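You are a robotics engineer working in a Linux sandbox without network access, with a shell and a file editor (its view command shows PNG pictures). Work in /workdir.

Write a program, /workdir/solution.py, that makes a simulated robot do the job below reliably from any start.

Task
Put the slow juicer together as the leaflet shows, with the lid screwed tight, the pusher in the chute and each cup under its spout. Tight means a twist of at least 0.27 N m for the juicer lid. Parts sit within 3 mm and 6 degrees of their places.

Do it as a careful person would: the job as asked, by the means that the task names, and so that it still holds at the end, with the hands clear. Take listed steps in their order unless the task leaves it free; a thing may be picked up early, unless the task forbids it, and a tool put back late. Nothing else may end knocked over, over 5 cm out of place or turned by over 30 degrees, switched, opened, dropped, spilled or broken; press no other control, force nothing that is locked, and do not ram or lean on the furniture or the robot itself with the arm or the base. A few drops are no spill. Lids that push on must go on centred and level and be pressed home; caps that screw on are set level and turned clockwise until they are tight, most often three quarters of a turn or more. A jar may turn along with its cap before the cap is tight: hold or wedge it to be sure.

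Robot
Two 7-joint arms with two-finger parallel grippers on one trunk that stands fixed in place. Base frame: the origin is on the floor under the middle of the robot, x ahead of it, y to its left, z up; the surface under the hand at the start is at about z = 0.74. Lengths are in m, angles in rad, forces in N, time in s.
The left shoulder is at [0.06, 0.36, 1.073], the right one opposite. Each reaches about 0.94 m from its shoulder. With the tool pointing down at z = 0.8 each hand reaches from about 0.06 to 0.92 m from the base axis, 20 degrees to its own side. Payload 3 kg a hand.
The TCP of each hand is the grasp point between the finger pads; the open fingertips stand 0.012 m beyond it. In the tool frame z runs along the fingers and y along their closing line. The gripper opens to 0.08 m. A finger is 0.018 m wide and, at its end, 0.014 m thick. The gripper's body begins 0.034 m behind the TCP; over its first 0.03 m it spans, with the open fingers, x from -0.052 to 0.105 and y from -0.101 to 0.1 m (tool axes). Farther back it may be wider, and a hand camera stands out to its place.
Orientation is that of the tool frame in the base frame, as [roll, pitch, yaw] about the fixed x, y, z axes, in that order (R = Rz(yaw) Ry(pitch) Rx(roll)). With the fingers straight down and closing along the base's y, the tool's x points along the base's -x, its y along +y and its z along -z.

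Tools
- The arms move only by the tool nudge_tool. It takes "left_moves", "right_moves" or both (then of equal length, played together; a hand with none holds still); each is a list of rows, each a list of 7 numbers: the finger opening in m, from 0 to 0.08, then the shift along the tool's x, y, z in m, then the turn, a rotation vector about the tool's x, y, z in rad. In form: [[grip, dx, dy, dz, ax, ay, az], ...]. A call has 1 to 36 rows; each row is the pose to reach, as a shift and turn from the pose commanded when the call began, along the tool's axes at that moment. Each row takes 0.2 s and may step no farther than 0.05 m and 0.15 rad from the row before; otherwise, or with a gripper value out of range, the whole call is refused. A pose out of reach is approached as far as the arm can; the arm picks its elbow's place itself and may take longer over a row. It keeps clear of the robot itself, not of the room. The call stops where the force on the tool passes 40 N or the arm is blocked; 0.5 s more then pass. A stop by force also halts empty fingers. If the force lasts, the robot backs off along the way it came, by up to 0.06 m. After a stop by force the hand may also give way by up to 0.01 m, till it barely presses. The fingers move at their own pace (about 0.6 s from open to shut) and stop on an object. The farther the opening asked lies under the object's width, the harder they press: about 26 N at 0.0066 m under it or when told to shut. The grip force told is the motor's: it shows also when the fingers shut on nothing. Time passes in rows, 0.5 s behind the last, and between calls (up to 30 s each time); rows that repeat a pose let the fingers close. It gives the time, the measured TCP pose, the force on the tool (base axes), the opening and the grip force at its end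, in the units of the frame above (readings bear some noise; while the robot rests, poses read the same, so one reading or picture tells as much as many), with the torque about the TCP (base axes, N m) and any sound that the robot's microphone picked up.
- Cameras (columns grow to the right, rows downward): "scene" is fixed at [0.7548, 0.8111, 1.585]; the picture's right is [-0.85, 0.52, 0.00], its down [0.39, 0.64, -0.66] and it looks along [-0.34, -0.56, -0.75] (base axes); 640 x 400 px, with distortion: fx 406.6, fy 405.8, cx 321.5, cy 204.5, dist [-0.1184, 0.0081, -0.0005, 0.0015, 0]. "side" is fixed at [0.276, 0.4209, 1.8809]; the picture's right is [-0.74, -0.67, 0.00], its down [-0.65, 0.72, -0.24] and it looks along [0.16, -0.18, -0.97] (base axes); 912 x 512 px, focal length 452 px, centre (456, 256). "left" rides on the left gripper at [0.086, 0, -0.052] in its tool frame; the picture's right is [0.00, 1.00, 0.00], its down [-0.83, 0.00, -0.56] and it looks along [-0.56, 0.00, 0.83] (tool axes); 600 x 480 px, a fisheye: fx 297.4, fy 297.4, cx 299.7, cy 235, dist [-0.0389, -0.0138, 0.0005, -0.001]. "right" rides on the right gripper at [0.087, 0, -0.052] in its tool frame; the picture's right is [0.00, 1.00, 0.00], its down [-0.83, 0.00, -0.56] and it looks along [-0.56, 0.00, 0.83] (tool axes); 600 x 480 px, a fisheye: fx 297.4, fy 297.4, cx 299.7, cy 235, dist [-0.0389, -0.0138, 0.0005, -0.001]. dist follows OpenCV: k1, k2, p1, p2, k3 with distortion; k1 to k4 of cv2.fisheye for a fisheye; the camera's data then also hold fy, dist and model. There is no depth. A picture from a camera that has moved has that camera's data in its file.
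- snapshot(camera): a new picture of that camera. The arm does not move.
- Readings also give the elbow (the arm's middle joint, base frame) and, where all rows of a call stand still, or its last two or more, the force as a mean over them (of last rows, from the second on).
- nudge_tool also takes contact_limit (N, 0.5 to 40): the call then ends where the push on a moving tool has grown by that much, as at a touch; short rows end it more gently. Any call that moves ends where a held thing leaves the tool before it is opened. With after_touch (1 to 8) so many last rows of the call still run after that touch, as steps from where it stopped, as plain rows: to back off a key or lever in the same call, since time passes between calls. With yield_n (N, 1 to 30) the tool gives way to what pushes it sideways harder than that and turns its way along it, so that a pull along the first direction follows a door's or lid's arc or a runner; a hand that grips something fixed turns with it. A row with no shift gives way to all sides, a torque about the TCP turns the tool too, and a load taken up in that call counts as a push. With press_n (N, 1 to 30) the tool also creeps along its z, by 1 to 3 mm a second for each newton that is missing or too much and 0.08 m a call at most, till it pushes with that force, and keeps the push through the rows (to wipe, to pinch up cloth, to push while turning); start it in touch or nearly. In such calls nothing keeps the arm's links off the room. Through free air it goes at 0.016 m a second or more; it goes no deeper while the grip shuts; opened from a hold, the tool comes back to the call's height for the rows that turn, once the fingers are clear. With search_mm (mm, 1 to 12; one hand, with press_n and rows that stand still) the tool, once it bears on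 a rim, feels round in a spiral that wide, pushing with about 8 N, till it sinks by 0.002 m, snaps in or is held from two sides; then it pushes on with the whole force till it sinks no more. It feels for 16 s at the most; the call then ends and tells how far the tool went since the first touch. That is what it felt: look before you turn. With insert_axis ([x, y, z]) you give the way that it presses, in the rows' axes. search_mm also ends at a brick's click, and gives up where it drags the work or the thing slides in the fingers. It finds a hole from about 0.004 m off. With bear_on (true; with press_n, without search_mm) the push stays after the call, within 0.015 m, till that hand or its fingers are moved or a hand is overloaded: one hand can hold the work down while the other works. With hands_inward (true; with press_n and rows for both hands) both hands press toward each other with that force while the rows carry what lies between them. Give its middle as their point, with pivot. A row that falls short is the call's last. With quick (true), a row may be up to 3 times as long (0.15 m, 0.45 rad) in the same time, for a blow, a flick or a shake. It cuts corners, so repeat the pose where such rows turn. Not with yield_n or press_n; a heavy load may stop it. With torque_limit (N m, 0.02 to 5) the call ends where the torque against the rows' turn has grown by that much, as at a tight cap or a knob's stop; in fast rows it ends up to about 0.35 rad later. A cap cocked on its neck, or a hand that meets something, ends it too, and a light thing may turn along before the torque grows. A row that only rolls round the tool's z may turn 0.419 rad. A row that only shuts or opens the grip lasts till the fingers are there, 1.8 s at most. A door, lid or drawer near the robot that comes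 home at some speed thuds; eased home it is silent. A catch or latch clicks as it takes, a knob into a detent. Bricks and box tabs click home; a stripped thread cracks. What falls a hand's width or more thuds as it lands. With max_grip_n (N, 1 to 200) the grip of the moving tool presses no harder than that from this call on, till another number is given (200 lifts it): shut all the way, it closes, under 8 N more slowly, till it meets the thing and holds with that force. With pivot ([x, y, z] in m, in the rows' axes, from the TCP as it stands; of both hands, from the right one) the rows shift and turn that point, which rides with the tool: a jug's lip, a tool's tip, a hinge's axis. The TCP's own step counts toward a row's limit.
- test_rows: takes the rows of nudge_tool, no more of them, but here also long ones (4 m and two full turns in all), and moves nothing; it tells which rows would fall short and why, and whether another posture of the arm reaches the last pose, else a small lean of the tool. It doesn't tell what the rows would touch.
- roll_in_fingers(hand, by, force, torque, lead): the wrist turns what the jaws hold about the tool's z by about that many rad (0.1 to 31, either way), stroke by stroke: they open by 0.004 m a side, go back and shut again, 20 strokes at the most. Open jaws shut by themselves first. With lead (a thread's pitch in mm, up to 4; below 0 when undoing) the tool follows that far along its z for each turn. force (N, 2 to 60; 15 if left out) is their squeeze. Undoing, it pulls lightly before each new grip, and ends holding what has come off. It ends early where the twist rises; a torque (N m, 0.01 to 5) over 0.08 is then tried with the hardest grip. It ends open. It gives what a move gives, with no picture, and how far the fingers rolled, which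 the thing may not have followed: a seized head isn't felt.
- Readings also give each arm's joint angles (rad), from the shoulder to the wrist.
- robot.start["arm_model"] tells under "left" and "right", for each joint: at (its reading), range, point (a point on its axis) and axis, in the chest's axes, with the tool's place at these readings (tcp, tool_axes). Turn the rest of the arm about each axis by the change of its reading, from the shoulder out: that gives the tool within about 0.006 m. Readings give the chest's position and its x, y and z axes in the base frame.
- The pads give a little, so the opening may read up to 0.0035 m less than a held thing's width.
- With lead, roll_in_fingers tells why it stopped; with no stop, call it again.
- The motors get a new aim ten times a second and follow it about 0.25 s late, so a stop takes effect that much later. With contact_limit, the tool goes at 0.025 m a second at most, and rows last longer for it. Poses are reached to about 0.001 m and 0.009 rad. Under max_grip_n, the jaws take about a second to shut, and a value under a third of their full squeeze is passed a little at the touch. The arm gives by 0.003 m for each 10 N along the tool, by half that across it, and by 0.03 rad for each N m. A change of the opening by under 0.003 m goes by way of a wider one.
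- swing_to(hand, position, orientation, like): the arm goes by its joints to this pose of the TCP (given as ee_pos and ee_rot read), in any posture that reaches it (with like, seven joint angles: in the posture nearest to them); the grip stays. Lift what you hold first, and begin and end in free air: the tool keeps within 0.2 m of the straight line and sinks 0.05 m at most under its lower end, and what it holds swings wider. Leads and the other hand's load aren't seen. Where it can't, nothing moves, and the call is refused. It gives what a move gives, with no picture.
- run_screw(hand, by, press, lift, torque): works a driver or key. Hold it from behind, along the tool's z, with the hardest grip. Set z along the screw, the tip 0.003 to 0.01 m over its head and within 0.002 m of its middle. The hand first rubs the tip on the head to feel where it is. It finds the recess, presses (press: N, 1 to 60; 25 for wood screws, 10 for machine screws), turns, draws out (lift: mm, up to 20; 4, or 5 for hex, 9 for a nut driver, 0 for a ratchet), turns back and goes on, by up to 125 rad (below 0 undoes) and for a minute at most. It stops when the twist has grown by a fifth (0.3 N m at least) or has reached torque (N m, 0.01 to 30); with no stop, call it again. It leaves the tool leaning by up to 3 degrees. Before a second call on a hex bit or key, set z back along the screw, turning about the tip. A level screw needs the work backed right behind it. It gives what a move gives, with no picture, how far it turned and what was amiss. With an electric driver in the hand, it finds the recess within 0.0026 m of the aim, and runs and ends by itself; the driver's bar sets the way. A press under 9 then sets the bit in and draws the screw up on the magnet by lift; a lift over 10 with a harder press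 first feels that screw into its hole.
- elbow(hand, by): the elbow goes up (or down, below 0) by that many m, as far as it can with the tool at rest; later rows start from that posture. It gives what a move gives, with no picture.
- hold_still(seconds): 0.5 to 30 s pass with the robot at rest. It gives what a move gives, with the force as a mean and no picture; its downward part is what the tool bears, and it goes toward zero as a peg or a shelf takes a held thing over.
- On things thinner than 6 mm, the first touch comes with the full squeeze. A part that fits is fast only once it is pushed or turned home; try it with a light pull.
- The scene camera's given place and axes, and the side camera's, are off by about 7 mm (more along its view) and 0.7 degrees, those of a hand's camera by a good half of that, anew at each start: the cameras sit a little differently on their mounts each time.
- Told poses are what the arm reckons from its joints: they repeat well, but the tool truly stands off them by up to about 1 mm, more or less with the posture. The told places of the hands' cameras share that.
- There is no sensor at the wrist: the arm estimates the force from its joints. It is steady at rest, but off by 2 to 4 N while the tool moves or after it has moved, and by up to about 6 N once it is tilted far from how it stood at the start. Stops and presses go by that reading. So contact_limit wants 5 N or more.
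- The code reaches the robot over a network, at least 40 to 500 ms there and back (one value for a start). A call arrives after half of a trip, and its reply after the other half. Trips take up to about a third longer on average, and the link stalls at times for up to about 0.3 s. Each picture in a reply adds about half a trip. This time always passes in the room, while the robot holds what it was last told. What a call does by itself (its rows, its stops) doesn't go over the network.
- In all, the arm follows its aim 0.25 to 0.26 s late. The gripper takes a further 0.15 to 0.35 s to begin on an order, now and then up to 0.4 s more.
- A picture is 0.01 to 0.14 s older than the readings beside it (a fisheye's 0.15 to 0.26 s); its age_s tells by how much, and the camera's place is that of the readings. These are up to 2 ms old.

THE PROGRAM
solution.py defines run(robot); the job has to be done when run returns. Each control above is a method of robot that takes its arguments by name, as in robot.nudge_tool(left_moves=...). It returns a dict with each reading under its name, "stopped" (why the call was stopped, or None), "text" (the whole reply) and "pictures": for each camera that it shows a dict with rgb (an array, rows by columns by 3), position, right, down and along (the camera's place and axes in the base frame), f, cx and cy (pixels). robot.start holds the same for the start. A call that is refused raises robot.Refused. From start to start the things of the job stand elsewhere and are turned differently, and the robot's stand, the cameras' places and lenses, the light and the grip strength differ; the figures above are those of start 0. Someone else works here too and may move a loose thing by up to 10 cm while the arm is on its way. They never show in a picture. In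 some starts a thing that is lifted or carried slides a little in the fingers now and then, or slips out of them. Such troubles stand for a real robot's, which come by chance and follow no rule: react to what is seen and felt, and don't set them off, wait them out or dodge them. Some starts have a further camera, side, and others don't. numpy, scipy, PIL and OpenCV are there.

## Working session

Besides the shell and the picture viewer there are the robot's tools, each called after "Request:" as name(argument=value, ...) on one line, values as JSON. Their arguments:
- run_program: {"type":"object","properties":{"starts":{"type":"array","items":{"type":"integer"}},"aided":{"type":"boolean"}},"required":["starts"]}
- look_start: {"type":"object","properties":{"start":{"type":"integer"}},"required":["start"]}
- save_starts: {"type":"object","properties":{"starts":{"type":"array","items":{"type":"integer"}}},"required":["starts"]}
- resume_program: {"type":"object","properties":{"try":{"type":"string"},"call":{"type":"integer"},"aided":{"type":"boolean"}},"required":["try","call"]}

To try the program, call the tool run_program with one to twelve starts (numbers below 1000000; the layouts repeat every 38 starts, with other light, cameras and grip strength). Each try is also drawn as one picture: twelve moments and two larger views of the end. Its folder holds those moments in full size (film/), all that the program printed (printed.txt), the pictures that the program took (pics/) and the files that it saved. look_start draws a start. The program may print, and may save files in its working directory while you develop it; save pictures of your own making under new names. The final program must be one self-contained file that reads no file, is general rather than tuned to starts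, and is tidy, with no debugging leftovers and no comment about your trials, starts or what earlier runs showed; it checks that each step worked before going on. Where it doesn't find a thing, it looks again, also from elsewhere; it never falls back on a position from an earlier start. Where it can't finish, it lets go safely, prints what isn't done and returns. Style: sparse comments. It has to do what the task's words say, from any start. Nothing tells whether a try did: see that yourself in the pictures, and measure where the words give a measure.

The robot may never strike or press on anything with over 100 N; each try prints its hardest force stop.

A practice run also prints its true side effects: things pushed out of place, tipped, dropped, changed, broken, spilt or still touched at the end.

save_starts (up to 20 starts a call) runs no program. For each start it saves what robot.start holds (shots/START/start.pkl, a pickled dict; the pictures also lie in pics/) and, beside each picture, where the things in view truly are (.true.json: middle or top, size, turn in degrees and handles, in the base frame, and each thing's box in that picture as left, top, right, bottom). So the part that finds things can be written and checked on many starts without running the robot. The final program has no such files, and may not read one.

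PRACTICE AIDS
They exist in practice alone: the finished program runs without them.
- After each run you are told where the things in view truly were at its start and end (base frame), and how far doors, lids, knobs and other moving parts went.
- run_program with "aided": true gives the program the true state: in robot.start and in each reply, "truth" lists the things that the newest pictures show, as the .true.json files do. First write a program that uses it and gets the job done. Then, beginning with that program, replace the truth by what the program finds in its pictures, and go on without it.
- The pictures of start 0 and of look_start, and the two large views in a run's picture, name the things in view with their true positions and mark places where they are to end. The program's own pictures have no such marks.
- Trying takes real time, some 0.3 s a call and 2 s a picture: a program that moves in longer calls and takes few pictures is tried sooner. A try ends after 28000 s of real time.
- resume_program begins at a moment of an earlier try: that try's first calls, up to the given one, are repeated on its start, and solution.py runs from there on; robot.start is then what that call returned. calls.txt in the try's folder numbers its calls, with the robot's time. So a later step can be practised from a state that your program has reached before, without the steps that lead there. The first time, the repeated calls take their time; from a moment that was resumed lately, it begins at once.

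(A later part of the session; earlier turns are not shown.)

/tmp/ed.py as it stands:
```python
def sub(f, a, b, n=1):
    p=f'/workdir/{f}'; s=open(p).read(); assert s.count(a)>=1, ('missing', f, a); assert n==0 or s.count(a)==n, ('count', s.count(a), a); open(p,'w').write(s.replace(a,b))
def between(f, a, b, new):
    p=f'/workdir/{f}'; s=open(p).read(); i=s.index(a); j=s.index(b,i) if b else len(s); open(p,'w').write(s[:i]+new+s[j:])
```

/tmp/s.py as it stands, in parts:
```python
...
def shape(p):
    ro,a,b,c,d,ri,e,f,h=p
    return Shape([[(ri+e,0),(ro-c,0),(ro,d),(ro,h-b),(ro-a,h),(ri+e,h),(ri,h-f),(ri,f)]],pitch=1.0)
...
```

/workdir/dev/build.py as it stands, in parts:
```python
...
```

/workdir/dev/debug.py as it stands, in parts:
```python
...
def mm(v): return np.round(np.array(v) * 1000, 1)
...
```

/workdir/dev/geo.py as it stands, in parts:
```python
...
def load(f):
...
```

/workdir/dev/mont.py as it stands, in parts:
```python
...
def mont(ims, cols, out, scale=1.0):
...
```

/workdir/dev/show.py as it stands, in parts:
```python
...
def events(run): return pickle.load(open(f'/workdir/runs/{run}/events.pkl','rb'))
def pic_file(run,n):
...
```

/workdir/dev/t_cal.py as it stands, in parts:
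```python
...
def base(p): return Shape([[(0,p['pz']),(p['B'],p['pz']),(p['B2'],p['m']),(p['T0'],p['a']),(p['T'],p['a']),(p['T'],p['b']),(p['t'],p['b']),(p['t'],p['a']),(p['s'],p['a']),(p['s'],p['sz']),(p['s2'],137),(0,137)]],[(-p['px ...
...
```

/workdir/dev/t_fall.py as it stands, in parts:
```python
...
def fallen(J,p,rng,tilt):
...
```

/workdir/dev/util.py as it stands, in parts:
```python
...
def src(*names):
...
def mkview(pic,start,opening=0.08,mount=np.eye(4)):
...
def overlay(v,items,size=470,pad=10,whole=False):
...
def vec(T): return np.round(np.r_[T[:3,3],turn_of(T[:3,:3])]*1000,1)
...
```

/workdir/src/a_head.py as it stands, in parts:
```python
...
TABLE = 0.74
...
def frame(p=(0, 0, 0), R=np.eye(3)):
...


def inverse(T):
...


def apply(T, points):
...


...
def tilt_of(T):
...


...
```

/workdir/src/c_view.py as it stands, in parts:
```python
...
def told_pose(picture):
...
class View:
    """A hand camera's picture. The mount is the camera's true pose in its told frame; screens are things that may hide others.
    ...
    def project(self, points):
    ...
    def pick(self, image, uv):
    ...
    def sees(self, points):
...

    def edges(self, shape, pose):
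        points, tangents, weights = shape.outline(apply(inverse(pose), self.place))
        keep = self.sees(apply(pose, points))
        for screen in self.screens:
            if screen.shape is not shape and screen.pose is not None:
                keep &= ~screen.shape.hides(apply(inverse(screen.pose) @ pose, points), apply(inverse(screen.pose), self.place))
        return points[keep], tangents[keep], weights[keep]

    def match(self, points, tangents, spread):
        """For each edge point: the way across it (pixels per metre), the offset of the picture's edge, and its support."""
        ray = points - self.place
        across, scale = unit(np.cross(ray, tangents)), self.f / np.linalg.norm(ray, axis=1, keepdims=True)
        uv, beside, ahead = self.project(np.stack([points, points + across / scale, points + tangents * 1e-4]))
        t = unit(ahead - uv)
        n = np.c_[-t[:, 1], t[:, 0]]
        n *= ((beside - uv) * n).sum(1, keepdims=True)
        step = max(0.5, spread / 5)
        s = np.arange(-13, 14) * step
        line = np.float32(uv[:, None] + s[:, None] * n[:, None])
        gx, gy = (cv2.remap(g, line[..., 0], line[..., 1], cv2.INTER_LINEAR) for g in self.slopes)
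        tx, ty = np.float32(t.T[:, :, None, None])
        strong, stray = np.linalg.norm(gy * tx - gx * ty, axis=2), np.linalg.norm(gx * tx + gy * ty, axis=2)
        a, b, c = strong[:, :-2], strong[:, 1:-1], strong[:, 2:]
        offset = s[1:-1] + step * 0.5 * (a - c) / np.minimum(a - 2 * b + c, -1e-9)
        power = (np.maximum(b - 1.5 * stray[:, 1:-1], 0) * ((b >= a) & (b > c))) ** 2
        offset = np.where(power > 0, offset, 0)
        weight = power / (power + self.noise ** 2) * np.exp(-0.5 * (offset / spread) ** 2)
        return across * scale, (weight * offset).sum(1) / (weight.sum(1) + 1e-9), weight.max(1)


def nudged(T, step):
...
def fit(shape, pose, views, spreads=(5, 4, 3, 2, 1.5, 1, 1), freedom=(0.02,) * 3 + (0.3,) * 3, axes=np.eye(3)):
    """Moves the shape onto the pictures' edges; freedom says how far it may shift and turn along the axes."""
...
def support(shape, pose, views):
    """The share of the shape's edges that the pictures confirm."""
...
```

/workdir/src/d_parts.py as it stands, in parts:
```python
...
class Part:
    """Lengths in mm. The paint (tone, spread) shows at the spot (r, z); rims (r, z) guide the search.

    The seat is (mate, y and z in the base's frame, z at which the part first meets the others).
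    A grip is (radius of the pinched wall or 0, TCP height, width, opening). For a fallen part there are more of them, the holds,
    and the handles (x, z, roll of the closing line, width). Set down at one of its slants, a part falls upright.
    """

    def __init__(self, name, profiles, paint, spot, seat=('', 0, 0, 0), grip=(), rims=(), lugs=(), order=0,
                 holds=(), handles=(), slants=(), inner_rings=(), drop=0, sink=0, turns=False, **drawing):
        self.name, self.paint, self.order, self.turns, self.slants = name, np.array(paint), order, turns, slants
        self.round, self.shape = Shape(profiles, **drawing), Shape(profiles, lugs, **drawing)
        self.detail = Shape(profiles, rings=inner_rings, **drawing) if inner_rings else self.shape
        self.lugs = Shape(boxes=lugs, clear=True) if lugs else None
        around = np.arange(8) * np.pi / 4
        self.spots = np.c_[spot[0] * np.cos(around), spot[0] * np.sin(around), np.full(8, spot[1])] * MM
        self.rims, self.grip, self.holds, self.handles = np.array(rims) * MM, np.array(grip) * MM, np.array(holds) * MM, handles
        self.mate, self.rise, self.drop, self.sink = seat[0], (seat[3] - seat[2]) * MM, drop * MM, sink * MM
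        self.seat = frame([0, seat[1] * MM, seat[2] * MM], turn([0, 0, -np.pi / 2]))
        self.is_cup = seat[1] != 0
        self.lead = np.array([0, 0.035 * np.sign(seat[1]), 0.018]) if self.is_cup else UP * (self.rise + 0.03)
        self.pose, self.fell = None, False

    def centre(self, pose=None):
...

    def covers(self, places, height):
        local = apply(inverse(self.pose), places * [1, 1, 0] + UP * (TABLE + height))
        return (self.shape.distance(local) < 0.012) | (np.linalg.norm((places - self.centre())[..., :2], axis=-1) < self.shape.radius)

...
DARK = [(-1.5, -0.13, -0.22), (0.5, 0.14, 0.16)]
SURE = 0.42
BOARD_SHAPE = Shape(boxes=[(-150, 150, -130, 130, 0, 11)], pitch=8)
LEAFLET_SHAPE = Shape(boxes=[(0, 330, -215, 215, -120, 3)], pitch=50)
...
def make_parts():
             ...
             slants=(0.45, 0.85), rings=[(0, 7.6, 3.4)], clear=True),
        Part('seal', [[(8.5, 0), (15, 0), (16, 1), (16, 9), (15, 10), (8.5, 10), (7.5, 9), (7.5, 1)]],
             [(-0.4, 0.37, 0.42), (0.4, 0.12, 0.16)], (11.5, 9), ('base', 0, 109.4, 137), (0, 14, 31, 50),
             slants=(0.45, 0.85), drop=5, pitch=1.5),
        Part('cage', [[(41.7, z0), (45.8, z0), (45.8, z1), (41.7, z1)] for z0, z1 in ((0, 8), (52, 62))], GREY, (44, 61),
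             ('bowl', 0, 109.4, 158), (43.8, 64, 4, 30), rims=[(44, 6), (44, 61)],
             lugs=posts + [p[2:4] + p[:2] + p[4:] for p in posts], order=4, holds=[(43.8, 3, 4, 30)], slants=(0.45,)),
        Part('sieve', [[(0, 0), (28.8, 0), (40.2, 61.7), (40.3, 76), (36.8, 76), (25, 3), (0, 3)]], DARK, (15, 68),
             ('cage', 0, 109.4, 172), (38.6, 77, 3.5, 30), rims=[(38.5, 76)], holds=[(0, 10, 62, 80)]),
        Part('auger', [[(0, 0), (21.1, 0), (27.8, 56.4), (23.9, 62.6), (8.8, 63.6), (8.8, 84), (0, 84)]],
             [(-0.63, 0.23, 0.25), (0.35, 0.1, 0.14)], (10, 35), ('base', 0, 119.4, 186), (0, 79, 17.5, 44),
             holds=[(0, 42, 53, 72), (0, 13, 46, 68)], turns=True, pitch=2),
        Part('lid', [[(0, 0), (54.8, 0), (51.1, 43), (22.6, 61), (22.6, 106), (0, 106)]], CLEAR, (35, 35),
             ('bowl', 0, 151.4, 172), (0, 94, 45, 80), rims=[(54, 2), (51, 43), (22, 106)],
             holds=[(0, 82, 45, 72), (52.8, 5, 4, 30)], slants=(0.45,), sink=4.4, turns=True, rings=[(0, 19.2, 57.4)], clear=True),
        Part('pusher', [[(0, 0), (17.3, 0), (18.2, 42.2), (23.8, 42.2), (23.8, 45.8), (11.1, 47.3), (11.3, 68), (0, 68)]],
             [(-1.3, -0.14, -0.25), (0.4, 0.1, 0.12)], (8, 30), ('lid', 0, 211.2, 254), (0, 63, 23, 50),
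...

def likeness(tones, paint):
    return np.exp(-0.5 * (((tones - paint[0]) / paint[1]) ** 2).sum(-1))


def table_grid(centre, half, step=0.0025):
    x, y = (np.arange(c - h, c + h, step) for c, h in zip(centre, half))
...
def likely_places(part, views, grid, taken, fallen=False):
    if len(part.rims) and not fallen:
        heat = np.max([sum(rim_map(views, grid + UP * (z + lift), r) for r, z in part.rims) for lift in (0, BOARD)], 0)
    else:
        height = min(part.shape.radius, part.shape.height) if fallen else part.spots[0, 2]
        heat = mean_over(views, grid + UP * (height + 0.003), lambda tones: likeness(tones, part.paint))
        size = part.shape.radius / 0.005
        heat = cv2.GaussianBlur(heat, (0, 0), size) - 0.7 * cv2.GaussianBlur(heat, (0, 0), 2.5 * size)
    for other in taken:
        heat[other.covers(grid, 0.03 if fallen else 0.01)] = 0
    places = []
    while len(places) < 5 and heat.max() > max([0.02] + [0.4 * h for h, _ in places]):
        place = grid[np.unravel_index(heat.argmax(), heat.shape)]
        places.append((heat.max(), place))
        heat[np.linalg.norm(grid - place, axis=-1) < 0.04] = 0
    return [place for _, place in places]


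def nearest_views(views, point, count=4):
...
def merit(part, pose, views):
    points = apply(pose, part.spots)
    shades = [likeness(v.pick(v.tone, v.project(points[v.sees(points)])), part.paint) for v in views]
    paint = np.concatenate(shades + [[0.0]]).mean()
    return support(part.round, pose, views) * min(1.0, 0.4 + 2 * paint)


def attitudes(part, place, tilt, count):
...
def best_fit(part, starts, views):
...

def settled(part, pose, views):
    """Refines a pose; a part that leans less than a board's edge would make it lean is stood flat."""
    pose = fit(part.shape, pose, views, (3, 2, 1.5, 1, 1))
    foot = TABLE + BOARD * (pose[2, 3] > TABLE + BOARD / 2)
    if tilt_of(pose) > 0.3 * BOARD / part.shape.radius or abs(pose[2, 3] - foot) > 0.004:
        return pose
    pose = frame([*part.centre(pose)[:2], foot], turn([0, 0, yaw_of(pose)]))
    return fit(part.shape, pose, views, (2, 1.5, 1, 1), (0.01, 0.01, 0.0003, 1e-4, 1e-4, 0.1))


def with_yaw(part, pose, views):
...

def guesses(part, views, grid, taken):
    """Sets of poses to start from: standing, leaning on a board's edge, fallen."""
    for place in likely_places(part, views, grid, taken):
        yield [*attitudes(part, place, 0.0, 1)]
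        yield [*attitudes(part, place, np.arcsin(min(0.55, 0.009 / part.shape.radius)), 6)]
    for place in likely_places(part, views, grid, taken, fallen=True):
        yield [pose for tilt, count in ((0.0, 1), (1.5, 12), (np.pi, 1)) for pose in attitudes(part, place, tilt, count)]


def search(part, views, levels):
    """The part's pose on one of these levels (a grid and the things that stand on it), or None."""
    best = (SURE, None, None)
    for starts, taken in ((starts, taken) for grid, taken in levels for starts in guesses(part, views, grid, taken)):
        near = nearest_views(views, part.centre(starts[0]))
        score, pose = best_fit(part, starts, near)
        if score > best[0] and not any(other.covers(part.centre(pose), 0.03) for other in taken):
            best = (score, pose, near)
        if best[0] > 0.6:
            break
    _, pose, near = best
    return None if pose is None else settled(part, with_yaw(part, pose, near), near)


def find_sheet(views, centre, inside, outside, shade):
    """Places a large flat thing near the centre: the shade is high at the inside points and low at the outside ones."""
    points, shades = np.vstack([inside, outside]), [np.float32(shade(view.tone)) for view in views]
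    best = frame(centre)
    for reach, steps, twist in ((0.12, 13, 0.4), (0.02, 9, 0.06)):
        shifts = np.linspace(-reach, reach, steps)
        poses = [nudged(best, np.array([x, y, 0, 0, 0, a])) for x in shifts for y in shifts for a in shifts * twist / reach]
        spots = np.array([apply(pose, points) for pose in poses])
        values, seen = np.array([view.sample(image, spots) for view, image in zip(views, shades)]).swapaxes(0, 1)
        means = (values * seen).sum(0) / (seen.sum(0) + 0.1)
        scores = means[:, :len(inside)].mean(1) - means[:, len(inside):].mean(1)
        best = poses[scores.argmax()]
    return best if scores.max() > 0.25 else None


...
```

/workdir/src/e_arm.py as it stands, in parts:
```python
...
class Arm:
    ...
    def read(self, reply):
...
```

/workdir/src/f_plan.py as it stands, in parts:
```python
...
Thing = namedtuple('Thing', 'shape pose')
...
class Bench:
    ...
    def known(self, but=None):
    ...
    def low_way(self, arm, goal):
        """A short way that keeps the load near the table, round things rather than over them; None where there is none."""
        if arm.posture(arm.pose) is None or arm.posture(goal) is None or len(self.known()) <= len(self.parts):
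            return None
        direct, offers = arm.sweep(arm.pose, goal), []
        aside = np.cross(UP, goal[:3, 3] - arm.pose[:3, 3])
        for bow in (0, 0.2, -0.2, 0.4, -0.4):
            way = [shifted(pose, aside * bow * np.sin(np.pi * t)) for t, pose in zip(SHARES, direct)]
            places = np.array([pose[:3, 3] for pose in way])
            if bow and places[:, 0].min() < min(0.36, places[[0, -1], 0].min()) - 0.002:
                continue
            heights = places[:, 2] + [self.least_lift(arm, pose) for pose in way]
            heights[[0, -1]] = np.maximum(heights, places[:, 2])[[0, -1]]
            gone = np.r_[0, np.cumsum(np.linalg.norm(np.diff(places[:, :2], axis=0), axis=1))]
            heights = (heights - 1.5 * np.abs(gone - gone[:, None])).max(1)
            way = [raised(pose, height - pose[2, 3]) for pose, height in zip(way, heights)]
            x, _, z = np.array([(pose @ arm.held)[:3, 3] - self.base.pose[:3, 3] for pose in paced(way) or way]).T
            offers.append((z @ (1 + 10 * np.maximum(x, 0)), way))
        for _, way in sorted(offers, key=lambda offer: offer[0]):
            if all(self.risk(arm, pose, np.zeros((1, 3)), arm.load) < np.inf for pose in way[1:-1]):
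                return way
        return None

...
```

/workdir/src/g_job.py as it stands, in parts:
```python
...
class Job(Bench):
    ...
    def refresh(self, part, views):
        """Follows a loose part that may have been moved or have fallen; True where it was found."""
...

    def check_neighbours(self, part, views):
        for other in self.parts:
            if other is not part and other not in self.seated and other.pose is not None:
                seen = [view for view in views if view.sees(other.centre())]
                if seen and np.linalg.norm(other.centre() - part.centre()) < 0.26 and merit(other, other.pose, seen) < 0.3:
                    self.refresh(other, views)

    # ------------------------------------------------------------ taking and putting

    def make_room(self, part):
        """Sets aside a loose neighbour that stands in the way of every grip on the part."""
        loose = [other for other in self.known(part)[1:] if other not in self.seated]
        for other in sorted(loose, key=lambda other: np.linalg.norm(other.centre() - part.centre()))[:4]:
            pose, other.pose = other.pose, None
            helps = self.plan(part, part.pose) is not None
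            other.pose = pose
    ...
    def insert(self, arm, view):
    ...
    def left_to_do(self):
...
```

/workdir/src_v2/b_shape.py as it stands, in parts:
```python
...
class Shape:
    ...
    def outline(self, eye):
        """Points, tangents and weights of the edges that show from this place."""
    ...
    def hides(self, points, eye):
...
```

View /workdir/v/a.png

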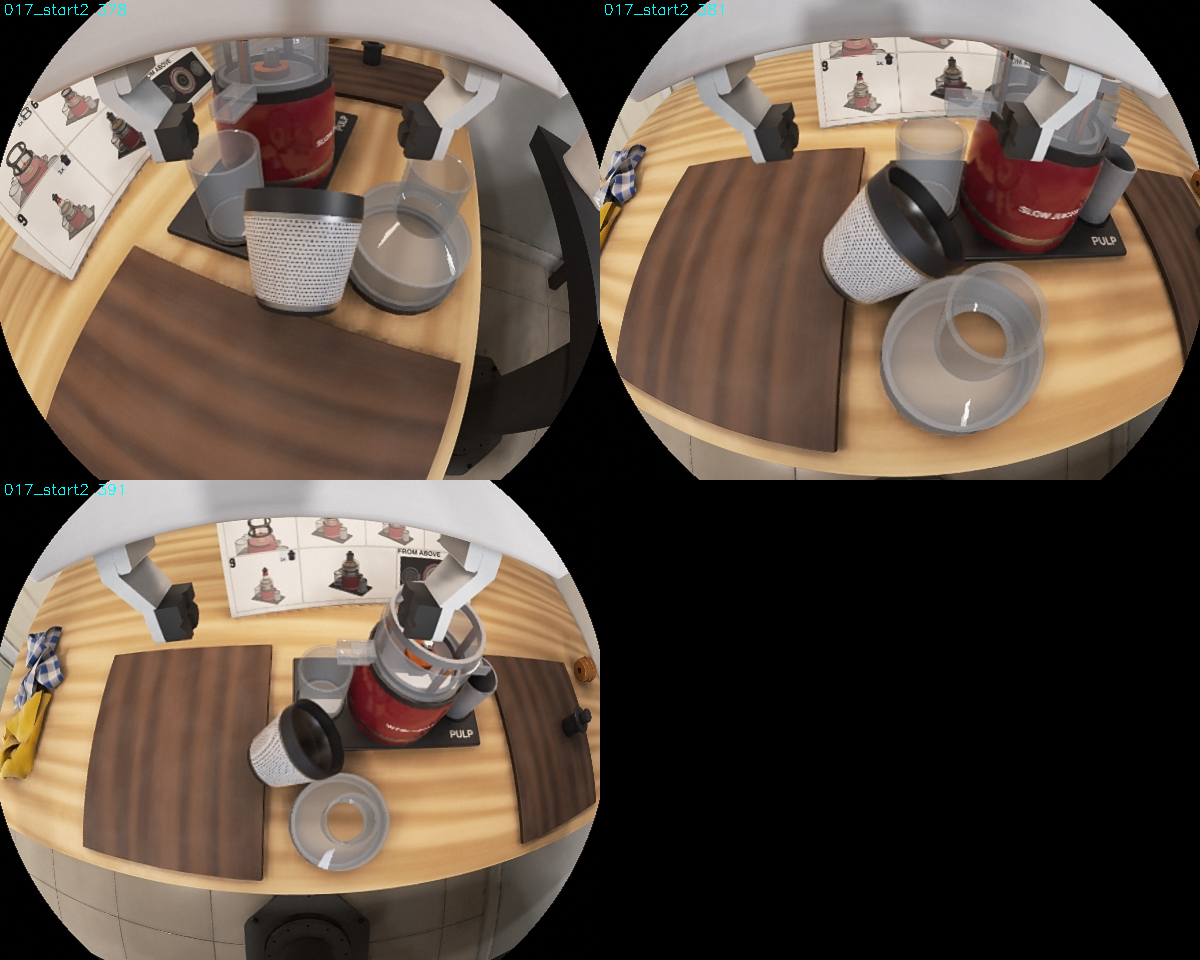

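```bash
cd /workdir && cp -r src src_v3 && cat dev/t_plan.py | head -40 && cat > /tmp/e1.py <<'EOF'
exec(open('/tmp/ed.py').read())
sub('src/f_plan.py', "if bow and places[:, 0].min() < min(0.36, places[[0, -1], 0].min()) - 0.002:", "if bow and places[:, 0].min() < min(self.base.pose[0, 3] - 0.15, *places[[0, -1], 0]) - 0.002:")
EOF
python3 /tmp/e1.py; cd dev; cat > /tmp/tone.py <<'EOF'
import sys; sys.path.insert(0,'/workdir/dev')
from show import *
run='017_start2'
ev=events(run)
for n,(u,v) in ((378,(303,260)),(381,(275,260)),(391,(275,280))):
    pic=load(pic_file(run,n)); vw=mkview(pic,2)
    print(vw.tone[479-v-6:479-v+6,599-u-6:599-u+6].reshape(-1,3).mean(0), vw.tone[479-v-6:479-v+6,599-u-6:599-u+6].reshape(-1,3).std(0))
EOF
python3 /tmp/tone.py
```

```text
from util import *
exec(src('d','e','f','g'))
from lay import things
TN={'base':'slow juicer base','bowl':'juicer bowl','juice cup':'juice cup','pulp cup':'pulp cup','cage':'wiper cage','sieve':'sieve basket','seal':'shaft seal','lid':'juicer lid','pusher':'pusher','auger':'auger'}
class Rob:
    Refused=KeyError
    def __init__(s,st): s.start=pickle.load(open(f'/workdir/shots/{st}/start.pkl','rb'))
def world(st,seed=0):
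    rng=np.random.default_rng(seed); T=things(st); J=Job(Rob(st)); b=np.array([*T['slow juicer base']['centre'][:2],0.74]); J.base.pose=frame(b)
    J.boards=[Thing(BOARD_SHAPE,frame([*t['centre'][:2],.74])@spin(np.radians(t['yaw']+90))) for n,t in T.items() if 'board' in n]
    t=T.get('slow juicer leaflet',dict(centre=b+[.28,0,0],yaw=-90)); J.leaflets=[Thing(LEAFLET_SHAPE,frame([*t['centre'][:2],.74])@spin(np.radians(t['yaw']+90))@frame([-.0965,0,0],turn([0,-.94,0])))]
    for p in J.parts:
        t=T.get(TN[p.name])
        if t is None: continue
        c=np.array(t['centre']); a=rng.uniform(0,7)
        if t['tilt']<60:
            B=min(J.boards,key=lambda B:np.linalg.norm(B.pose[:3,3]-c)); l=apply(inverse(B.pose),c); k=np.argmax(abs(l[:2])-[.15,.13]); d=B.pose[:3,k]*np.sign(l[k]); a=np.arctan2(d[1],d[0])
        p.pose=frame(c,turn(np.radians(t['tilt'])*np.array([-np.sin(a),np.cos(a),0])))@spin(np.radians(t['yaw']))@frame(-p.shape.middle)
        if t['tilt']<1: p.pose[2,3]=.74+.011*(t['foot_top_z'][0]>.745)
    return J
def desc(T): return '%4.0f/%2.0f'%(np.degrees(yaw_of(T@frame(R=DOWN))),180-np.degrees(tilt_of(T)))
if __name__=='__main__':
  for st in map(int,sys.argv[1:]):
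    J=world(st); print(st,end=': '); t0=time.time()
    for p in J.parts:
        for k in range(4):
            if p.pose is None: p.pose=J.seat_of(p); break
            P=J.plan(p,p.pose)
            if P is None: print('**NONE**',p.name,end=' | '); p.pose=J.seat_of(p); break
            print(p.name[:5],P.pick.arm.side[0],'%.1f'%P.cost,desc(p.pose@P.pick.grip),'' if P.seats else 'RELAY',end=' | '); p.pose=P.goal
            if 0.1<tilt_of(p.pose)<1.1: p.pose=frame([*p.centre()[:2],.74+.011*(p.centre()[2]>.762)])
            if P.seats: break
        J.seated.append(p)
    print('%.0fs'%(time.time()-t0),flush=True)
[ 0.317 -0.218 -0.252] [0.087 0.004 0.003]
[ 0.142 -0.208 -0.34 ] [0.077 0.002 0.003]
[ 0.131 -0.184 -0.333] [0.033 0.006 0.006]
```

```bash
cd /workdir && cat > /tmp/e1.py <<'EOF'
exec(open('/tmp/ed.py').read())
f='src/d_parts.py'
sub(f, '''    """Lengths in mm. The paint (tone, spread) shows at the spot (r, z); rims (r, z) guide the search.
''', '''    """Lengths in mm. The paint (tone, spread) shows at the spot (r, z), the flank's after a fall; rims (r, z) guide the search.
''')
sub(f, "holds=(), handles=(), slants=(), inner_rings=(), drop=0, sink=0, turns=False, **drawing):", "holds=(), handles=(), slants=(), inner_rings=(), flank=None, drop=0, sink=0, turns=False, **drawing):")
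sub(f, "self.name, self.paint, self.order, self.turns, self.slants = name, np.array(paint), order, turns, slants", "self.name, self.paints, self.order, self.turns, self.slants = name, np.array([paint, flank or paint]), order, turns, slants")
sub(f, '''    def covers(self, places, height):''', '''    def likeness(self, tones, fallen):
        return np.max([np.exp(-0.5 * (((tones - tone) / spread) ** 2).sum(-1)) for tone, spread in self.paints[:1 + fallen]], 0)

    def covers(self, places, height):''')
sub(f, '''def likeness(tones, paint):
    return np.exp(-0.5 * (((tones - paint[0]) / paint[1]) ** 2).sum(-1))


''', '')
sub(f, "lambda tones: likeness(tones, part.paint))", "lambda tones: part.likeness(tones, fallen))")
sub(f, "shades = [likeness(v.pick(v.tone, v.project(points[v.sees(points)])), part.paint) for v in views]", "shades = [part.likeness(v.pick(v.tone, v.project(points[v.sees(points)])), tilt_of(pose) > 0.5) for v in views]")
sub(f, "rims=[(38.5, 76)], holds=[(0, 10, 62, 80)]),", "rims=[(38.5, 76)], holds=[(0, 10, 62, 80)],\n             flank=[(0.15, -0.19, -0.28), (0.4, 0.1, 0.12)]),")
sub(f, "((0.0, 1), (1.5, 12), (np.pi, 1))", "((0.0, 1), (0.8, 8), (1.5, 12), (np.pi, 1))")
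f='src/c_view.py'
sub(f, '''    def match(self, points, tangents, spread):''', '''    def shows(self, shape, pose):
        return len(self.edges(shape, pose)[0]) > 0.7 * len(shape.outline(apply(inverse(pose), self.place))[0])

    def match(self, points, tangents, spread):''')
f='src/g_job.py'
between(f, "    def check_neighbours(self, part, views):", "    # ------------------------------------------------------------ taking and putting", '''    def check_neighbours(self, part, views):
        """Follows the loose parts nearby that are plainly no longer where they were."""
        for other in self.left_to_do():
            if other is not part and other.pose is not None and np.linalg.norm(other.centre() - part.centre()) < 0.26:
                seen, pose = [view for view in views if view.shows(other.shape, other.pose)], other.pose
                if seen and merit(other, pose, seen) < 0.3 and self.refresh(other, views) and merit(other, other.pose, views) < 0.5:
                    other.pose = pose

''')
EOF
python3 /tmp/e1.py; cat > dev/t_lost.py <<'EOF'
"""t_lost.py RUN PART x y pic pic ... : refresh offline"""
from show import *
exec(src('e','f','g'))
class Rob:
    Refused=KeyError
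    def __init__(s,st): s.start=pickle.load(open(f'/workdir/shots/{st%38}/start.pkl','rb'))
def job_at(run,name):
    st=int(run.split('start')[1]); J=Job(Rob(st)); n,s=pickle.load(open(f'/workdir/runs/{run}/states.pkl','rb'))[name]
    for k,T in s['poses'].items(): J.named[k].pose=T
    J.seated=[J.named[k] for k in s['seated']]; J.boards=[Thing(BOARD_SHAPE,T) for T in s['boards']]; J.leaflets=[Thing(LEAFLET_SHAPE,T) for T in s['leaflets']]
    for a,d in zip(J.arms,s['arms']): a.__dict__.update(d)
    return J
def views_at(J,run,pics):
    out=[]
    for n in pics:
        pic=load(pic_file(run,n)); arm=J.arms['right' in pic['file']]
        v=View(pic,told_pose(pic)@inverse(arm.camera),0.08,arm.mount,[J.base]+J.seated); v.pic=pic; out.append(v)
    return out
if __name__=='__main__':
    run,name=sys.argv[1:3]; J=job_at(run,name); p=J.named[name]; p.pose=frame([float(sys.argv[3])/1000,float(sys.argv[4])/1000,TABLE]); p.fell=True
    vs=views_at(J,run,map(int,sys.argv[5:])); t0=time.time(); r=J.refresh(p,vs)
    print(r,vec(p.pose),np.degrees(tilt_of(p.pose)),merit(p,p.pose,vs),time.time()-t0)
    mont([overlay(v,[(p.shape,p.pose)],size=400,pad=40) for v in vs],2,'/workdir/v/a.png')
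EOF
cd dev && python3 t_lost.py 017_start2 sieve 546 19 378 381; grep -n "juice" ../runs/017_start10/log.txt | cut -c1-200 | sed -n 2,14p
```

```text
True [  742.7  -139.6   764.3    57.6 -1084.1   108.6] 62.16529653227809 0.5766088710700431 3.5360145568847656
17: 54    82  ===== juice cup
18: 60   104    refresh juice cup True p[ 623.7 -357.6   -0.3] t0.0 y-1 | err[-0.  0. -0.] true t0 y10.0
19: 60   104    seen juice cup p[ 623.7 -357.6   -0.3] t0.0 y-1 | err[-0.  0. -0.] true t0 y10.0 merit [0.77, 0.71]
21: 63   109    TROUBLE in take the juice cup has moved sup 0.16
22: 71   122    refresh juice cup True p[ 647.2 -406.1   -0.1] t0.0 y-6 | err[-1. -0. -0.] true t0 y9.0
23: 77   132    refresh juice cup True p[ 647.4 -406.    -0.3] t0.0 y-15 | err[-1.  0. -0.] true t0 y9.0
24: 77   132    seen juice cup p[ 647.4 -406.    -0.3] t0.0 y-15 | err[-1.  0. -0.] true t0 y9.0 merit [0.77, 0.73]
26: 83   143    took juice cup p[ 647.7 -406.    -0.3] t0.0 y-15 pre 0.75 w 54.7 q [ 0.03  0.54 -0.11  2.06  0.1   0.55 -0.84]
27: 84   144    DROP juice cup p[481.4   1.4 161. ] t0.0 y39
28: 86   151    TROUBLE in carry the juice cup slipped out of the fingers sup 0.75
29: 97   173    refresh juice cup True p[500.9  43.5   0.9] t101.2 y4 | err[  34.  110. -158.] true t39 y51.0
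30:104   189    refresh juice cup False p[500.9  43.5   0.9] t101.2 y4 | err[  34.  110. -158.] true t39 y51.0
31:186   333    refresh juice cup False p[159.2 472.7  78.5] t95.0 y24 | err[-273.  500.  -76.] true t39 y51.0
```

View /workdir/v/a.png

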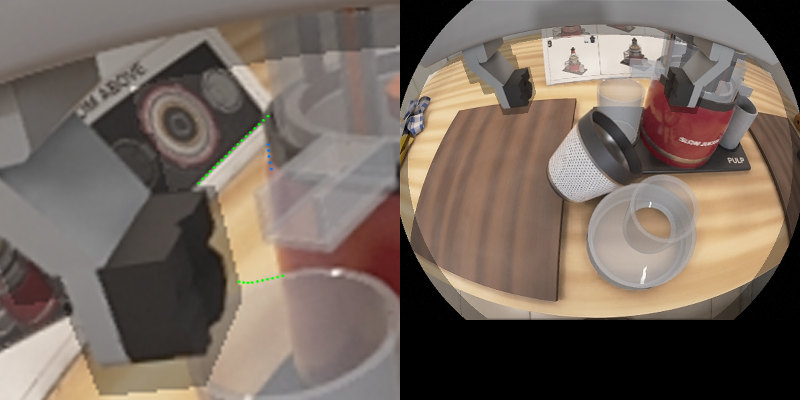

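```bash
cd /workdir && sed -n 1,16p runs/017_start2/log.txt | cut -c1-160
```

```text
  5     7  base p[ 620.3 -101.3    0. ] t0.0 y1 | err[ 5. -1.  0.] true t0 y-90.0
 50    62  base p[ 616.5 -100.3    0. ] t0.0 y0 | err[ 2. -0.  0.] true t0 y-90.0
 50    62  juice cup p[ 432.7 -126.7   -0.2] t0.0 y3 | err[ 2.  0. -0.] true t0 y161.0
 50    62  pulp cup p[ 432.8 -439.8   11. ] t0.0 y3 | err[ 2.  0. -0.] true t0 y-108.0
 50    62  bowl p[659.2 268.6  11. ] t0.0 y17 | err[2. 1. 0.] true t0 y17.0
 50    62  seal p[ 771.9 -415.    -0.1] t0.0 y-2 | err[ 2.  0. -0.] true t0 y-43.0
 50    62  cage p[429.9 272.1  10.2] t0.0 y55 | err[ 2.  1. -1.] true t0 y55.0
 50    62  sieve p[461.3  99.6  10.7] t0.0 y-1 | err[ 1.  1. -0.] true t0 y-40.0
 50    62  auger p[ 695.9 -582.1   21.4] t82.8 y-14 | err[ 1. -0. -1.] true t83 y-170.0
 50    62  lid p[ 659.6 -329.6   10.3] t0.0 y-15 | err[ 2. -1. -1.] true t0 y-69.0
 50    62  pusher p[ 571.1 -458.5   11. ] t0.0 y-10 | err[ 1. -0. -0.] true t0 y-147.0
 50    62  sheet p[553.3 190.2  -0.1] t0.0 y-1
 50    62  sheet p[ 557.7 -415.4   -0.1] t0.0 y4
 50    62  sheet p[786.5 -85.3   0. ] t53.9 y8
 50    62  mount [-0.1 -2.3 -3.7] [-5.7  0.   6. ]
 50    62  mount [ 1.8 -1.1 -3.6] [-2.7 -1.  -0.4]
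```

```bash
cd /workdir && cat > /tmp/e1.py <<'EOF'
exec(open('/tmp/ed.py').read())
sub('src/c_view.py', '''    def shows(self, shape, pose):
        return len(self.edges(shape, pose)[0]) > 0.7 * len(shape.outline(apply(inverse(pose), self.place))[0])
''', '''    def share_shown(self, shape, pose):
        return len(self.edges(shape, pose)[0]) / (len(shape.outline(apply(inverse(pose), self.place))[0]) + 1)
''')
sub('src/g_job.py', "if view.shows(other.shape, other.pose)]", "if view.share_shown(other.shape, other.pose) > 0.7]")
sub('src/d_parts.py', "    return support(part.round, pose, views) * min(1.0, 0.4 + 2 * paint)", "    shown = max([view.share_shown(part.round, pose) for view in views], default=0.0)\n    return support(part.round, pose, views) * min(1.0, 0.4 + 2 * paint) * min(1.0, shown / 0.6)")
EOF
python3 /tmp/e1.py; cd dev;  python3 t_lost.py 017_start2 sieve 546 19 378 381; cat > /tmp/t.py <<'EOF'
import sys; sys.path.insert(0,'/workdir/dev')
from t_lost import *
run,name=sys.argv[1:3]; J=job_at(run,name); p=J.named[name]; p.pose=frame([float(sys.argv[3])/1000,float(sys.argv[4])/1000,TABLE]); p.fell=True
vs=views_at(J,run,map(int,sys.argv[5:]))
grid=table_grid(p.centre()[:2],(0.16,0.16))
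for starts in guesses(p,vs,grid,J.known(p)):
    near=nearest_views(vs,p.centre(starts[0])); s,T=best_fit(p,starts,near); print(len(starts),np.round(p.centre(starts[0])*1000),'%.2f'%s,np.round(p.centre(T)*1000),round(np.degrees(tilt_of(T))),[o.name for o in J.known(p) if o.covers(p.centre(T),0.03)])
EOF
python3 /tmp/t.py 017_start2 sieve 546 19 378 381
```

```text
True [ 670.4 -147.   758.9  -75.7  618.   -56.9] 35.66534635591413 0.4058881706327354 4.463845252990723
1 [486.  47. 782.] 0.07 [484.  43. 781.] 11 ['lid']
6 [486.  47. 788.] 0.07 [481.  51. 788.] 18 []
1 [529. -91. 782.] 0.07 [522. -91. 789.] 14 []
6 [529. -91. 788.] 0.16 [528. -91. 795.] 17 []
1 [541. -51. 782.] 0.05 [547. -57. 765.] 6 []
6 [541. -51. 788.] 0.09 [545. -59. 777.] 12 []
1 [694.  94. 782.] 0.05 [693.  86. 774.] 11 []
6 [694.  94. 788.] 0.06 [695.  86. 779.] 17 []
1 [594.  54. 782.] 0.06 [589.  55. 792.] 3 []
6 [594.  54. 788.] 0.06 [589.  55. 794.] 9 []
22 [ 706. -141.  782.] 0.43 [ 696. -148.  788.] 37 []
22 [539.  39. 782.] 0.26 [541.  35. 793.] 162 []
22 [574.  19. 782.] 0.21 [577.  16. 778.] 47 []
22 [529.  -1. 782.] 0.20 [530.   0. 791.] 47 []
22 [386. 107. 782.] 0.29 [368. 108. 760.] 96 []
```

```bash
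cd /workdir/dev; cat > /tmp/t2.py <<'EOF'
import sys; sys.path.insert(0,'/workdir/dev')
from t_lost import *
run,name=sys.argv[1:3]; J=job_at(run,name); p=J.named[name]
vs=views_at(J,run,map(int,sys.argv[5:])); place=np.array([float(sys.argv[3])/1000,float(sys.argv[4])/1000,TABLE])
res=[]
for T0 in attitudes(p,place,0.8,8):
    T=fit(p.round,T0,vs,(7,6,5,4,3,2)); T2=fit(p.round,T0,vs,(14,12,10,8,7,6,5,4,3,2,1.5,1))
    print('%.2f %.2f'%(merit(p,T,vs),support(p.round,T,vs)),np.round(p.centre(T)*1000),round(np.degrees(tilt_of(T))),' | %.2f %.2f'%(merit(p,T2,vs),support(p.round,T2,vs)),np.round(p.centre(T2)*1000),round(np.degrees(tilt_of(T2))))
    res.append((support(p.round,T2,vs),T2))
T=max(res,key=lambda r:r[0])[1]
mont([overlay(v,[(p.shape,T)],size=400,pad=40) for v in vs],2,'/workdir/v/a.png')
EOF
python3 /tmp/t2.py 017_start2 sieve 539 39 378 381
```

```text
0.24 0.24 [542.  28. 782.] 36  | 0.32 0.32 [546.  26. 777.] 32
0.19 0.19 [549.  33. 792.] 41  | 0.21 0.21 [545.  27. 793.] 44
0.12 0.12 [551.  36. 781.] 37  | 0.15 0.17 [545.  37. 809.] 20
0.09 0.09 [546.  36. 785.] 45  | 0.20 0.20 [552.  19. 784.] 60
0.19 0.19 [544.  39. 797.] 43  | 0.20 0.20 [545.  39. 797.] 43
0.09 0.09 [535.  39. 801.] 48  | 0.17 0.17 [557.  28. 792.] 57
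0.09 0.09 [543.  38. 791.] 46  | 0.19 0.19 [561.  29. 771.] 47
0.12 0.12 [539.  34. 786.] 42  | 0.13 0.13 [552.  37. 777.] 43
```

View /workdir/v/a.png

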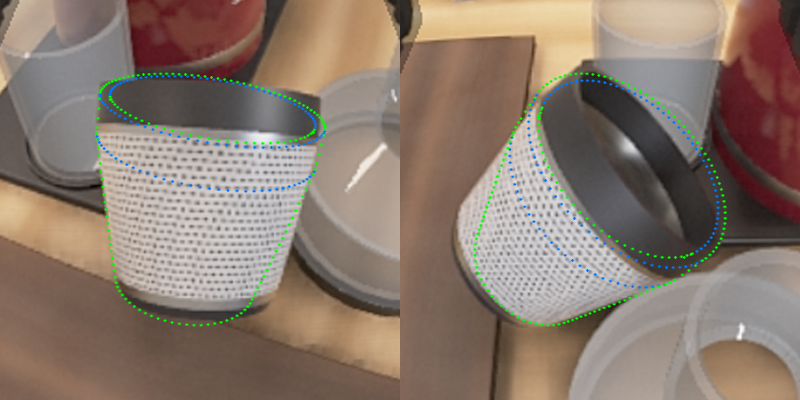

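```bash
cd /workdir && cat > /tmp/e1.py <<'EOF'
exec(open('/tmp/ed.py').read())
f='src/c_view.py'
between(f, "    def edges(self, shape, pose):", "    def share_shown", '''    def shows(self, points, shape):
        """Which of these points of a shape are in the picture and not behind a screen."""
        shows = self.sees(points)
        for screen in self.screens:
            if screen.shape is not shape and screen.pose is not None:
                shows &= ~screen.shape.hides(apply(inverse(screen.pose), points), apply(inverse(screen.pose), self.place))
        return shows

    def edges(self, shape, pose):
        points, tangents, weights = shape.outline(apply(inverse(pose), self.place))
        keep = self.shows(apply(pose, points), shape)
        return points[keep], tangents[keep], weights[keep]

''')
f='src/d_parts.py'
sub(f, "v.project(points[v.sees(points)])", "v.project(points[v.shows(points, part.shape)])")
sub(f, '''def settled(part, pose, views):''', '''def shaken(part, score, pose, views):
    """Tries poses round a doubtful fit for a better one."""
    for step in np.random.default_rng(0).normal(size=(24, 6)) * np.repeat([0.004, 0.2], 3):
        start = nudged(pose @ frame(part.shape.middle), step) @ frame(-part.shape.middle)
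        trial = fit(part.round, start, views, (6, 5, 4, 3, 2, 1))
        score, pose = max((score, pose), (merit(part, trial, views), trial), key=lambda offer: offer[0])
    return score, pose


def settled(part, pose, views):''')
between(f, "def search(part, views, levels):", "def find_sheet", '''def search(part, views, levels):
    """The part's pose on one of these levels (a grid and the things that stand on it), or None."""
    def offer(score, pose, near, taken):
        return Offer(0.0 if any(other.covers(part.centre(pose), 0.03) for other in taken) else score, pose, near, taken)

    offers = []
    for starts, taken in ((starts, taken) for grid, taken in levels for starts in guesses(part, views, grid, taken)):
        near = nearest_views(views, part.centre(starts[0]))
        offers.append(offer(*best_fit(part, starts, near), near, taken))
        if offers[-1].score > CERTAIN:
            break
    else:
        offers = [offer(*shaken(part, *doubtful[:3]), *doubtful[2:]) for doubtful in sorted(offers, key=lambda o: -o.score)[:4]]
    score, pose, near, _ = max(offers, key=lambda o: o.score, default=Offer(0.0, None, [], []))
    return settled(part, with_yaw(part, pose, near), near) if score > SURE else None


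''')
sub(f, "SURE = 0.42\n", "SURE, CERTAIN = 0.42, 0.6\nOffer = namedtuple('Offer', 'score pose views taken')\n")
EOF
python3 /tmp/e1.py; cd dev;  python3 t_lost.py 017_start2 sieve 546 19 378 381; python3 /tmp/t.py 017_start2 sieve 546 19 378 381 | tail -5; cat t_find.py
```

```text
True [ 659.4 -134.3  766.2  -64.3  623.6   -0. ] 35.92043057810092 0.314228475729176 7.2435784339904785
22 [ 706. -141.  782.] 0.37 [ 696. -148.  788.] 37 []
22 [539.  39. 782.] 0.26 [541.  35. 793.] 162 []
22 [574.  19. 782.] 0.21 [577.  16. 778.] 47 []
22 [529.  -1. 782.] 0.20 [530.   0. 791.] 47 []
22 [386. 107. 782.] 0.29 [368. 108. 760.] 96 []
from util import *
exec(src('d'))
from t_cal import sets
from lay import things
TN={'base':'slow juicer base','bowl':'juicer bowl','juice cup':'juice cup','pulp cup':'pulp cup','cage':'wiper cage','sieve':'sieve basket','seal':'shaft seal','lid':'juicer lid','pusher':'pusher','auger':'auger'}
par,mounts=pickle.load(open('dev/joint.pkl','rb')); SETS=sets(); ims=[]
for j in range(0,12,2):
    st,_,b,_,T=SETS[j]; V=[]; parts=make_parts(); base=make_base(); T={**things(st),**T}
    for k in (j,j+1):
        W=SETS[k][3]; o=[]
        for sub in ([2,3,4,5,6,7,8],[1,2,3,5,7],[1,2,4,6,8],[1,2,3,7]):
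            pose,m=calibrate(base.shape,frame(b),[W[i] for i in sub]); c=cam_in_tool(SETS[k][1],st); q=apply(inverse(c),np.array([0,0,0.05]))
            o.append(np.round(c[:3,:3]@(apply(m,q)-apply(mounts[k],q))*1000,1))
        print('cal',*o)
        for v in W: v.mount(mounts[k])
        V+=W[:3]
    base.pose=pose
    grid=table_grid(b[:2]+[0.02,-0.04],(0.32,0.64)); print('start',st,end=': '); taken=[base]; t0=time.time()
    for i in (5,4,7,1,2,0,6,3,8):
        p=parts[i]; p.pose=P=search(p,V,[(grid,taken)]); t=T.get(TN[p.name])
        if P is None: print(p.name,'NONE',end=' | '); continue
        taken.append(p)
        print('%s %.2f d%.0f t%.0f/%d'%(p.name,merit(p,P,nearest_views(V,p.centre())),np.linalg.norm(p.centre(P)-t['centre'])*1000,np.degrees(tilt_of(P)),t['tilt']),end=' | ')
    print('%.1fs'%(time.time()-t0)); t0=time.time()
    items=[]
    for y,n in ((0.3,'juicer basket board'),(-0.3,'juicer lid board')):
        P=find_board(V,b+[0,y,0]); items.append((BOARD_SHAPE,P)); print('   board',vec(P)[[0,1,5]],T.get(n,{}).get('centre'),np.radians(T.get(n,{'yaw':0})['yaw']+90).round(3))
    P=find_leaflet(V,b+[0.2,0,0]); t=T.get('slow juicer leaflet'); print('   leaflet',apply(P,np.array([0.1635,0,0])),np.degrees(np.arctan2(-P[0,1],P[1,1]))-90,t and (t['centre'],t['yaw']),'%.1fs'%(time.time()-t0))
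    ims.append(overlay(V[2],items+[(Shape(boxes=[(0,327,-210,210,-1,0)],pitch=8),P)],size=600,whole=True))
mont(ims,3,'v/a.png')
```

```bash
cd /workdir/dev; ls ../runs/017_start2/pics | head -5; cat > /tmp/t2.py <<'EOF'
import sys; sys.path.insert(0,'/workdir/dev')
from t_lost import *
run,name=sys.argv[1:3]; J=job_at(run,name); p=J.named[name]
vs=views_at(J,run,map(int,sys.argv[5:])); place=np.array([float(sys.argv[3])/1000,float(sys.argv[4])/1000,TABLE])
res=[]
for T0 in attitudes(p,place,0.8,8):
    T=fit(p.round,T0,vs,(7,6,5,4,3,2)); s,T2=shaken(p,merit(p,T,vs),T,vs)
    print('%.2f %.2f'%(merit(p,T,vs),support(p.round,T,vs)),np.round(p.centre(T)*1000),round(np.degrees(tilt_of(T))),' | %.2f %.2f'%(merit(p,T2,vs),support(p.round,T2,vs)),np.round(p.centre(T2)*1000),round(np.degrees(tilt_of(T2))))
    res.append((support(p.round,T2,vs),T2))
T=max(res,key=lambda r:r[0])[1]
mont([overlay(v,[(p.shape,T)],size=400,pad=40) for v in vs],2,'/workdir/v/a.png')
EOF
python3 /tmp/t2.py 017_start2 sieve 539 39 378 381
```

```text
000_left.json
000_left.png
000_right.json
000_right.png
000_scene.json
0.24 0.24 [542.  28. 782.] 36  | 0.66 0.66 [543.  29. 784.] 51
0.19 0.19 [549.  33. 792.] 41  | 0.66 0.66 [543.  29. 784.] 51
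0.12 0.12 [551.  36. 781.] 37  | 0.16 0.20 [550.  37. 785.] 24
0.09 0.09 [546.  36. 785.] 45  | 0.25 0.25 [541.  31. 772.] 58
0.19 0.19 [544.  39. 797.] 43  | 0.20 0.20 [545.  38. 797.] 43
0.09 0.09 [535.  39. 801.] 48  | 0.15 0.15 [536.  38. 818.] 29
0.09 0.09 [543.  38. 791.] 46  | 0.30 0.30 [547.  22. 788.] 113
0.12 0.12 [539.  34. 786.] 42  | 0.22 0.22 [557.  23. 760.] 36
```

View /workdir/v/a.png

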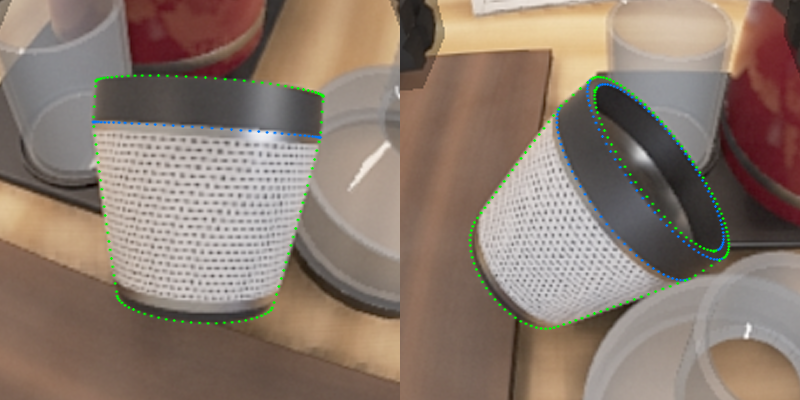

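```bash
cd /workdir && cat > /tmp/e1.py <<'EOF'
exec(open('/tmp/ed.py').read())
f='src/d_parts.py'
between(f, "def guesses(part, views, grid, taken):", "def find_sheet", '''def guesses(part, views, grid, taken):
    """Sets of poses to start from: standing, leaning on a board's edge, fallen."""
    for place in likely_places(part, views, grid, taken):
        yield [*attitudes(part, place, 0.0, 1)]
        yield [*attitudes(part, place, np.arcsin(min(0.55, 0.009 / part.shape.radius)), 6)]
    for place in likely_places(part, views, grid, taken, fallen=True):
        for tilt, count in ((0.0, 1), (1.5, 12), (np.pi, 1)) + ((0.8, 10),) * part.fell:
            yield [*attitudes(part, place, tilt, count)]


def offers(part, views, levels):
    """Fits of the part, the likely ones first; after a fall the best of them are then shaken."""
    made = []
    for grid, taken in levels:
        for starts in guesses(part, views, grid, taken):
            near = nearest_views(views, part.centre(starts[0]))
            made.append(Offer(*best_fit(part, starts, near), near, taken))
            yield made[-1]
    for offer in sorted(made, key=lambda offer: -offer.score)[:10] if part.fell else ():
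        yield Offer(*shaken(part, offer.score, offer.pose, offer.views), offer.views, offer.taken)


def search(part, views, levels):
    """The part's pose on one of these levels (a grid and the things that stand on it), or None."""
    best = Offer(SURE, None, [], [])
    for offer in offers(part, views, levels):
        if offer.score > best.score and not any(other.covers(part.centre(offer.pose), 0.03) for other in offer.taken):
            best = offer
        if best.score > 0.6:
            break
    return None if best.pose is None else settled(part, with_yaw(part, best.pose, best.views), best.views)


''')
sub(f, "SURE, CERTAIN = 0.42, 0.6\n", "SURE = 0.42\n")
EOF
python3 /tmp/e1.py; cd dev;  python3 t_lost.py 017_start2 sieve 546 19 378 381; cd ..; python3 dev/t_find.py 2>&1 | grep -v "cal\|board\|leaflet" | cut -c1-330
```

```text
True [ 535.4   57.   760.2  864.1 -416.4 1316.2] 50.72467776774138 0.6648339877496129 7.624175786972046
start 0: sieve 0.61 d1 t0/0 | cage 0.63 d2 t0/0 | lid 0.61 d1 t0/0 | pulp cup 0.74 d1 t16/16 | bowl 0.56 d1 t0/0 | juice cup 0.60 d1 t0/0 | auger 0.55 d2 t0/0 | seal 0.69 d1 t0/0 | pusher 0.66 d1 t0/0 | 10.0s
start 1: sieve 0.69 d2 t0/0 | cage 0.64 d3 t12/11 | lid 0.61 d2 t0/0 | pulp cup 0.71 d2 t0/0 | bowl 0.51 d2 t0/0 | juice cup 0.71 d2 t0/0 | auger 0.60 d4 t83/83 | seal 0.69 d2 t0/0 | pusher 0.56 d1 t0/0 | 12.6s
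start 6: sieve 0.70 d1 t0/0 | cage 0.70 d2 t12/12 | lid 0.59 d2 t0/0 | pulp cup 0.75 d2 t0/0 | bowl 0.63 d2 t0/0 | juice cup 0.72 d2 t0/0 | auger 0.57 d2 t0/0 | seal 0.72 d3 t0/0 | pusher 0.65 d3 t82/82 | 10.1s
start 9: sieve 0.67 d1 t0/0 | cage 0.62 d2 t0/0 | lid 0.61 d1 t0/0 | pulp cup 0.78 d2 t0/0 | bowl 0.61 d1 t0/0 | juice cup 0.80 d1 t0/0 | auger 0.65 d1 t83/83 | seal 0.74 d1 t0/0 | pusher 0.63 d2 t0/0 | 6.2s
start 10: sieve 0.74 d1 t0/0 | cage 0.72 d1 t0/0 | lid 0.68 d1 t0/0 | pulp cup 0.83 d1 t0/0 | bowl 0.64 d1 t0/0 | juice cup 0.71 d0 t0/0 | auger 0.61 d1 t0/0 | seal 0.65 d1 t28/27 | pusher 0.69 d1 t0/0 | 5.1s
start 13: sieve 0.70 d2 t0/0 | cage 0.73 d1 t0/0 | lid 0.62 d1 t0/0 | pulp cup 0.74 d1 t0/0 | bowl 0.61 d2 t0/0 | juice cup 0.74 d2 t0/0 | auger 0.60 d2 t0/0 | seal 0.68 d2 t49/47 | pusher 0.70 d2 t0/0 | 5.0s
```

```bash
cd /workdir && python3 - <<'EOF'
exec(open('/tmp/ed.py').read())
sub('src/d_parts.py', "min(1.0, shown / 0.6)", "min(1.0, shown / 0.45)")
EOF
cd dev; python3 t_lost.py 017_start2 sieve 546 19 378 381; cd ..; python3 dev/build.py
```

```text
True [ 535.4   57.   760.2  864.1 -416.4 1316.2] 50.72467776774138 0.6648339877496129 7.791284561157227
1624 lines
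```

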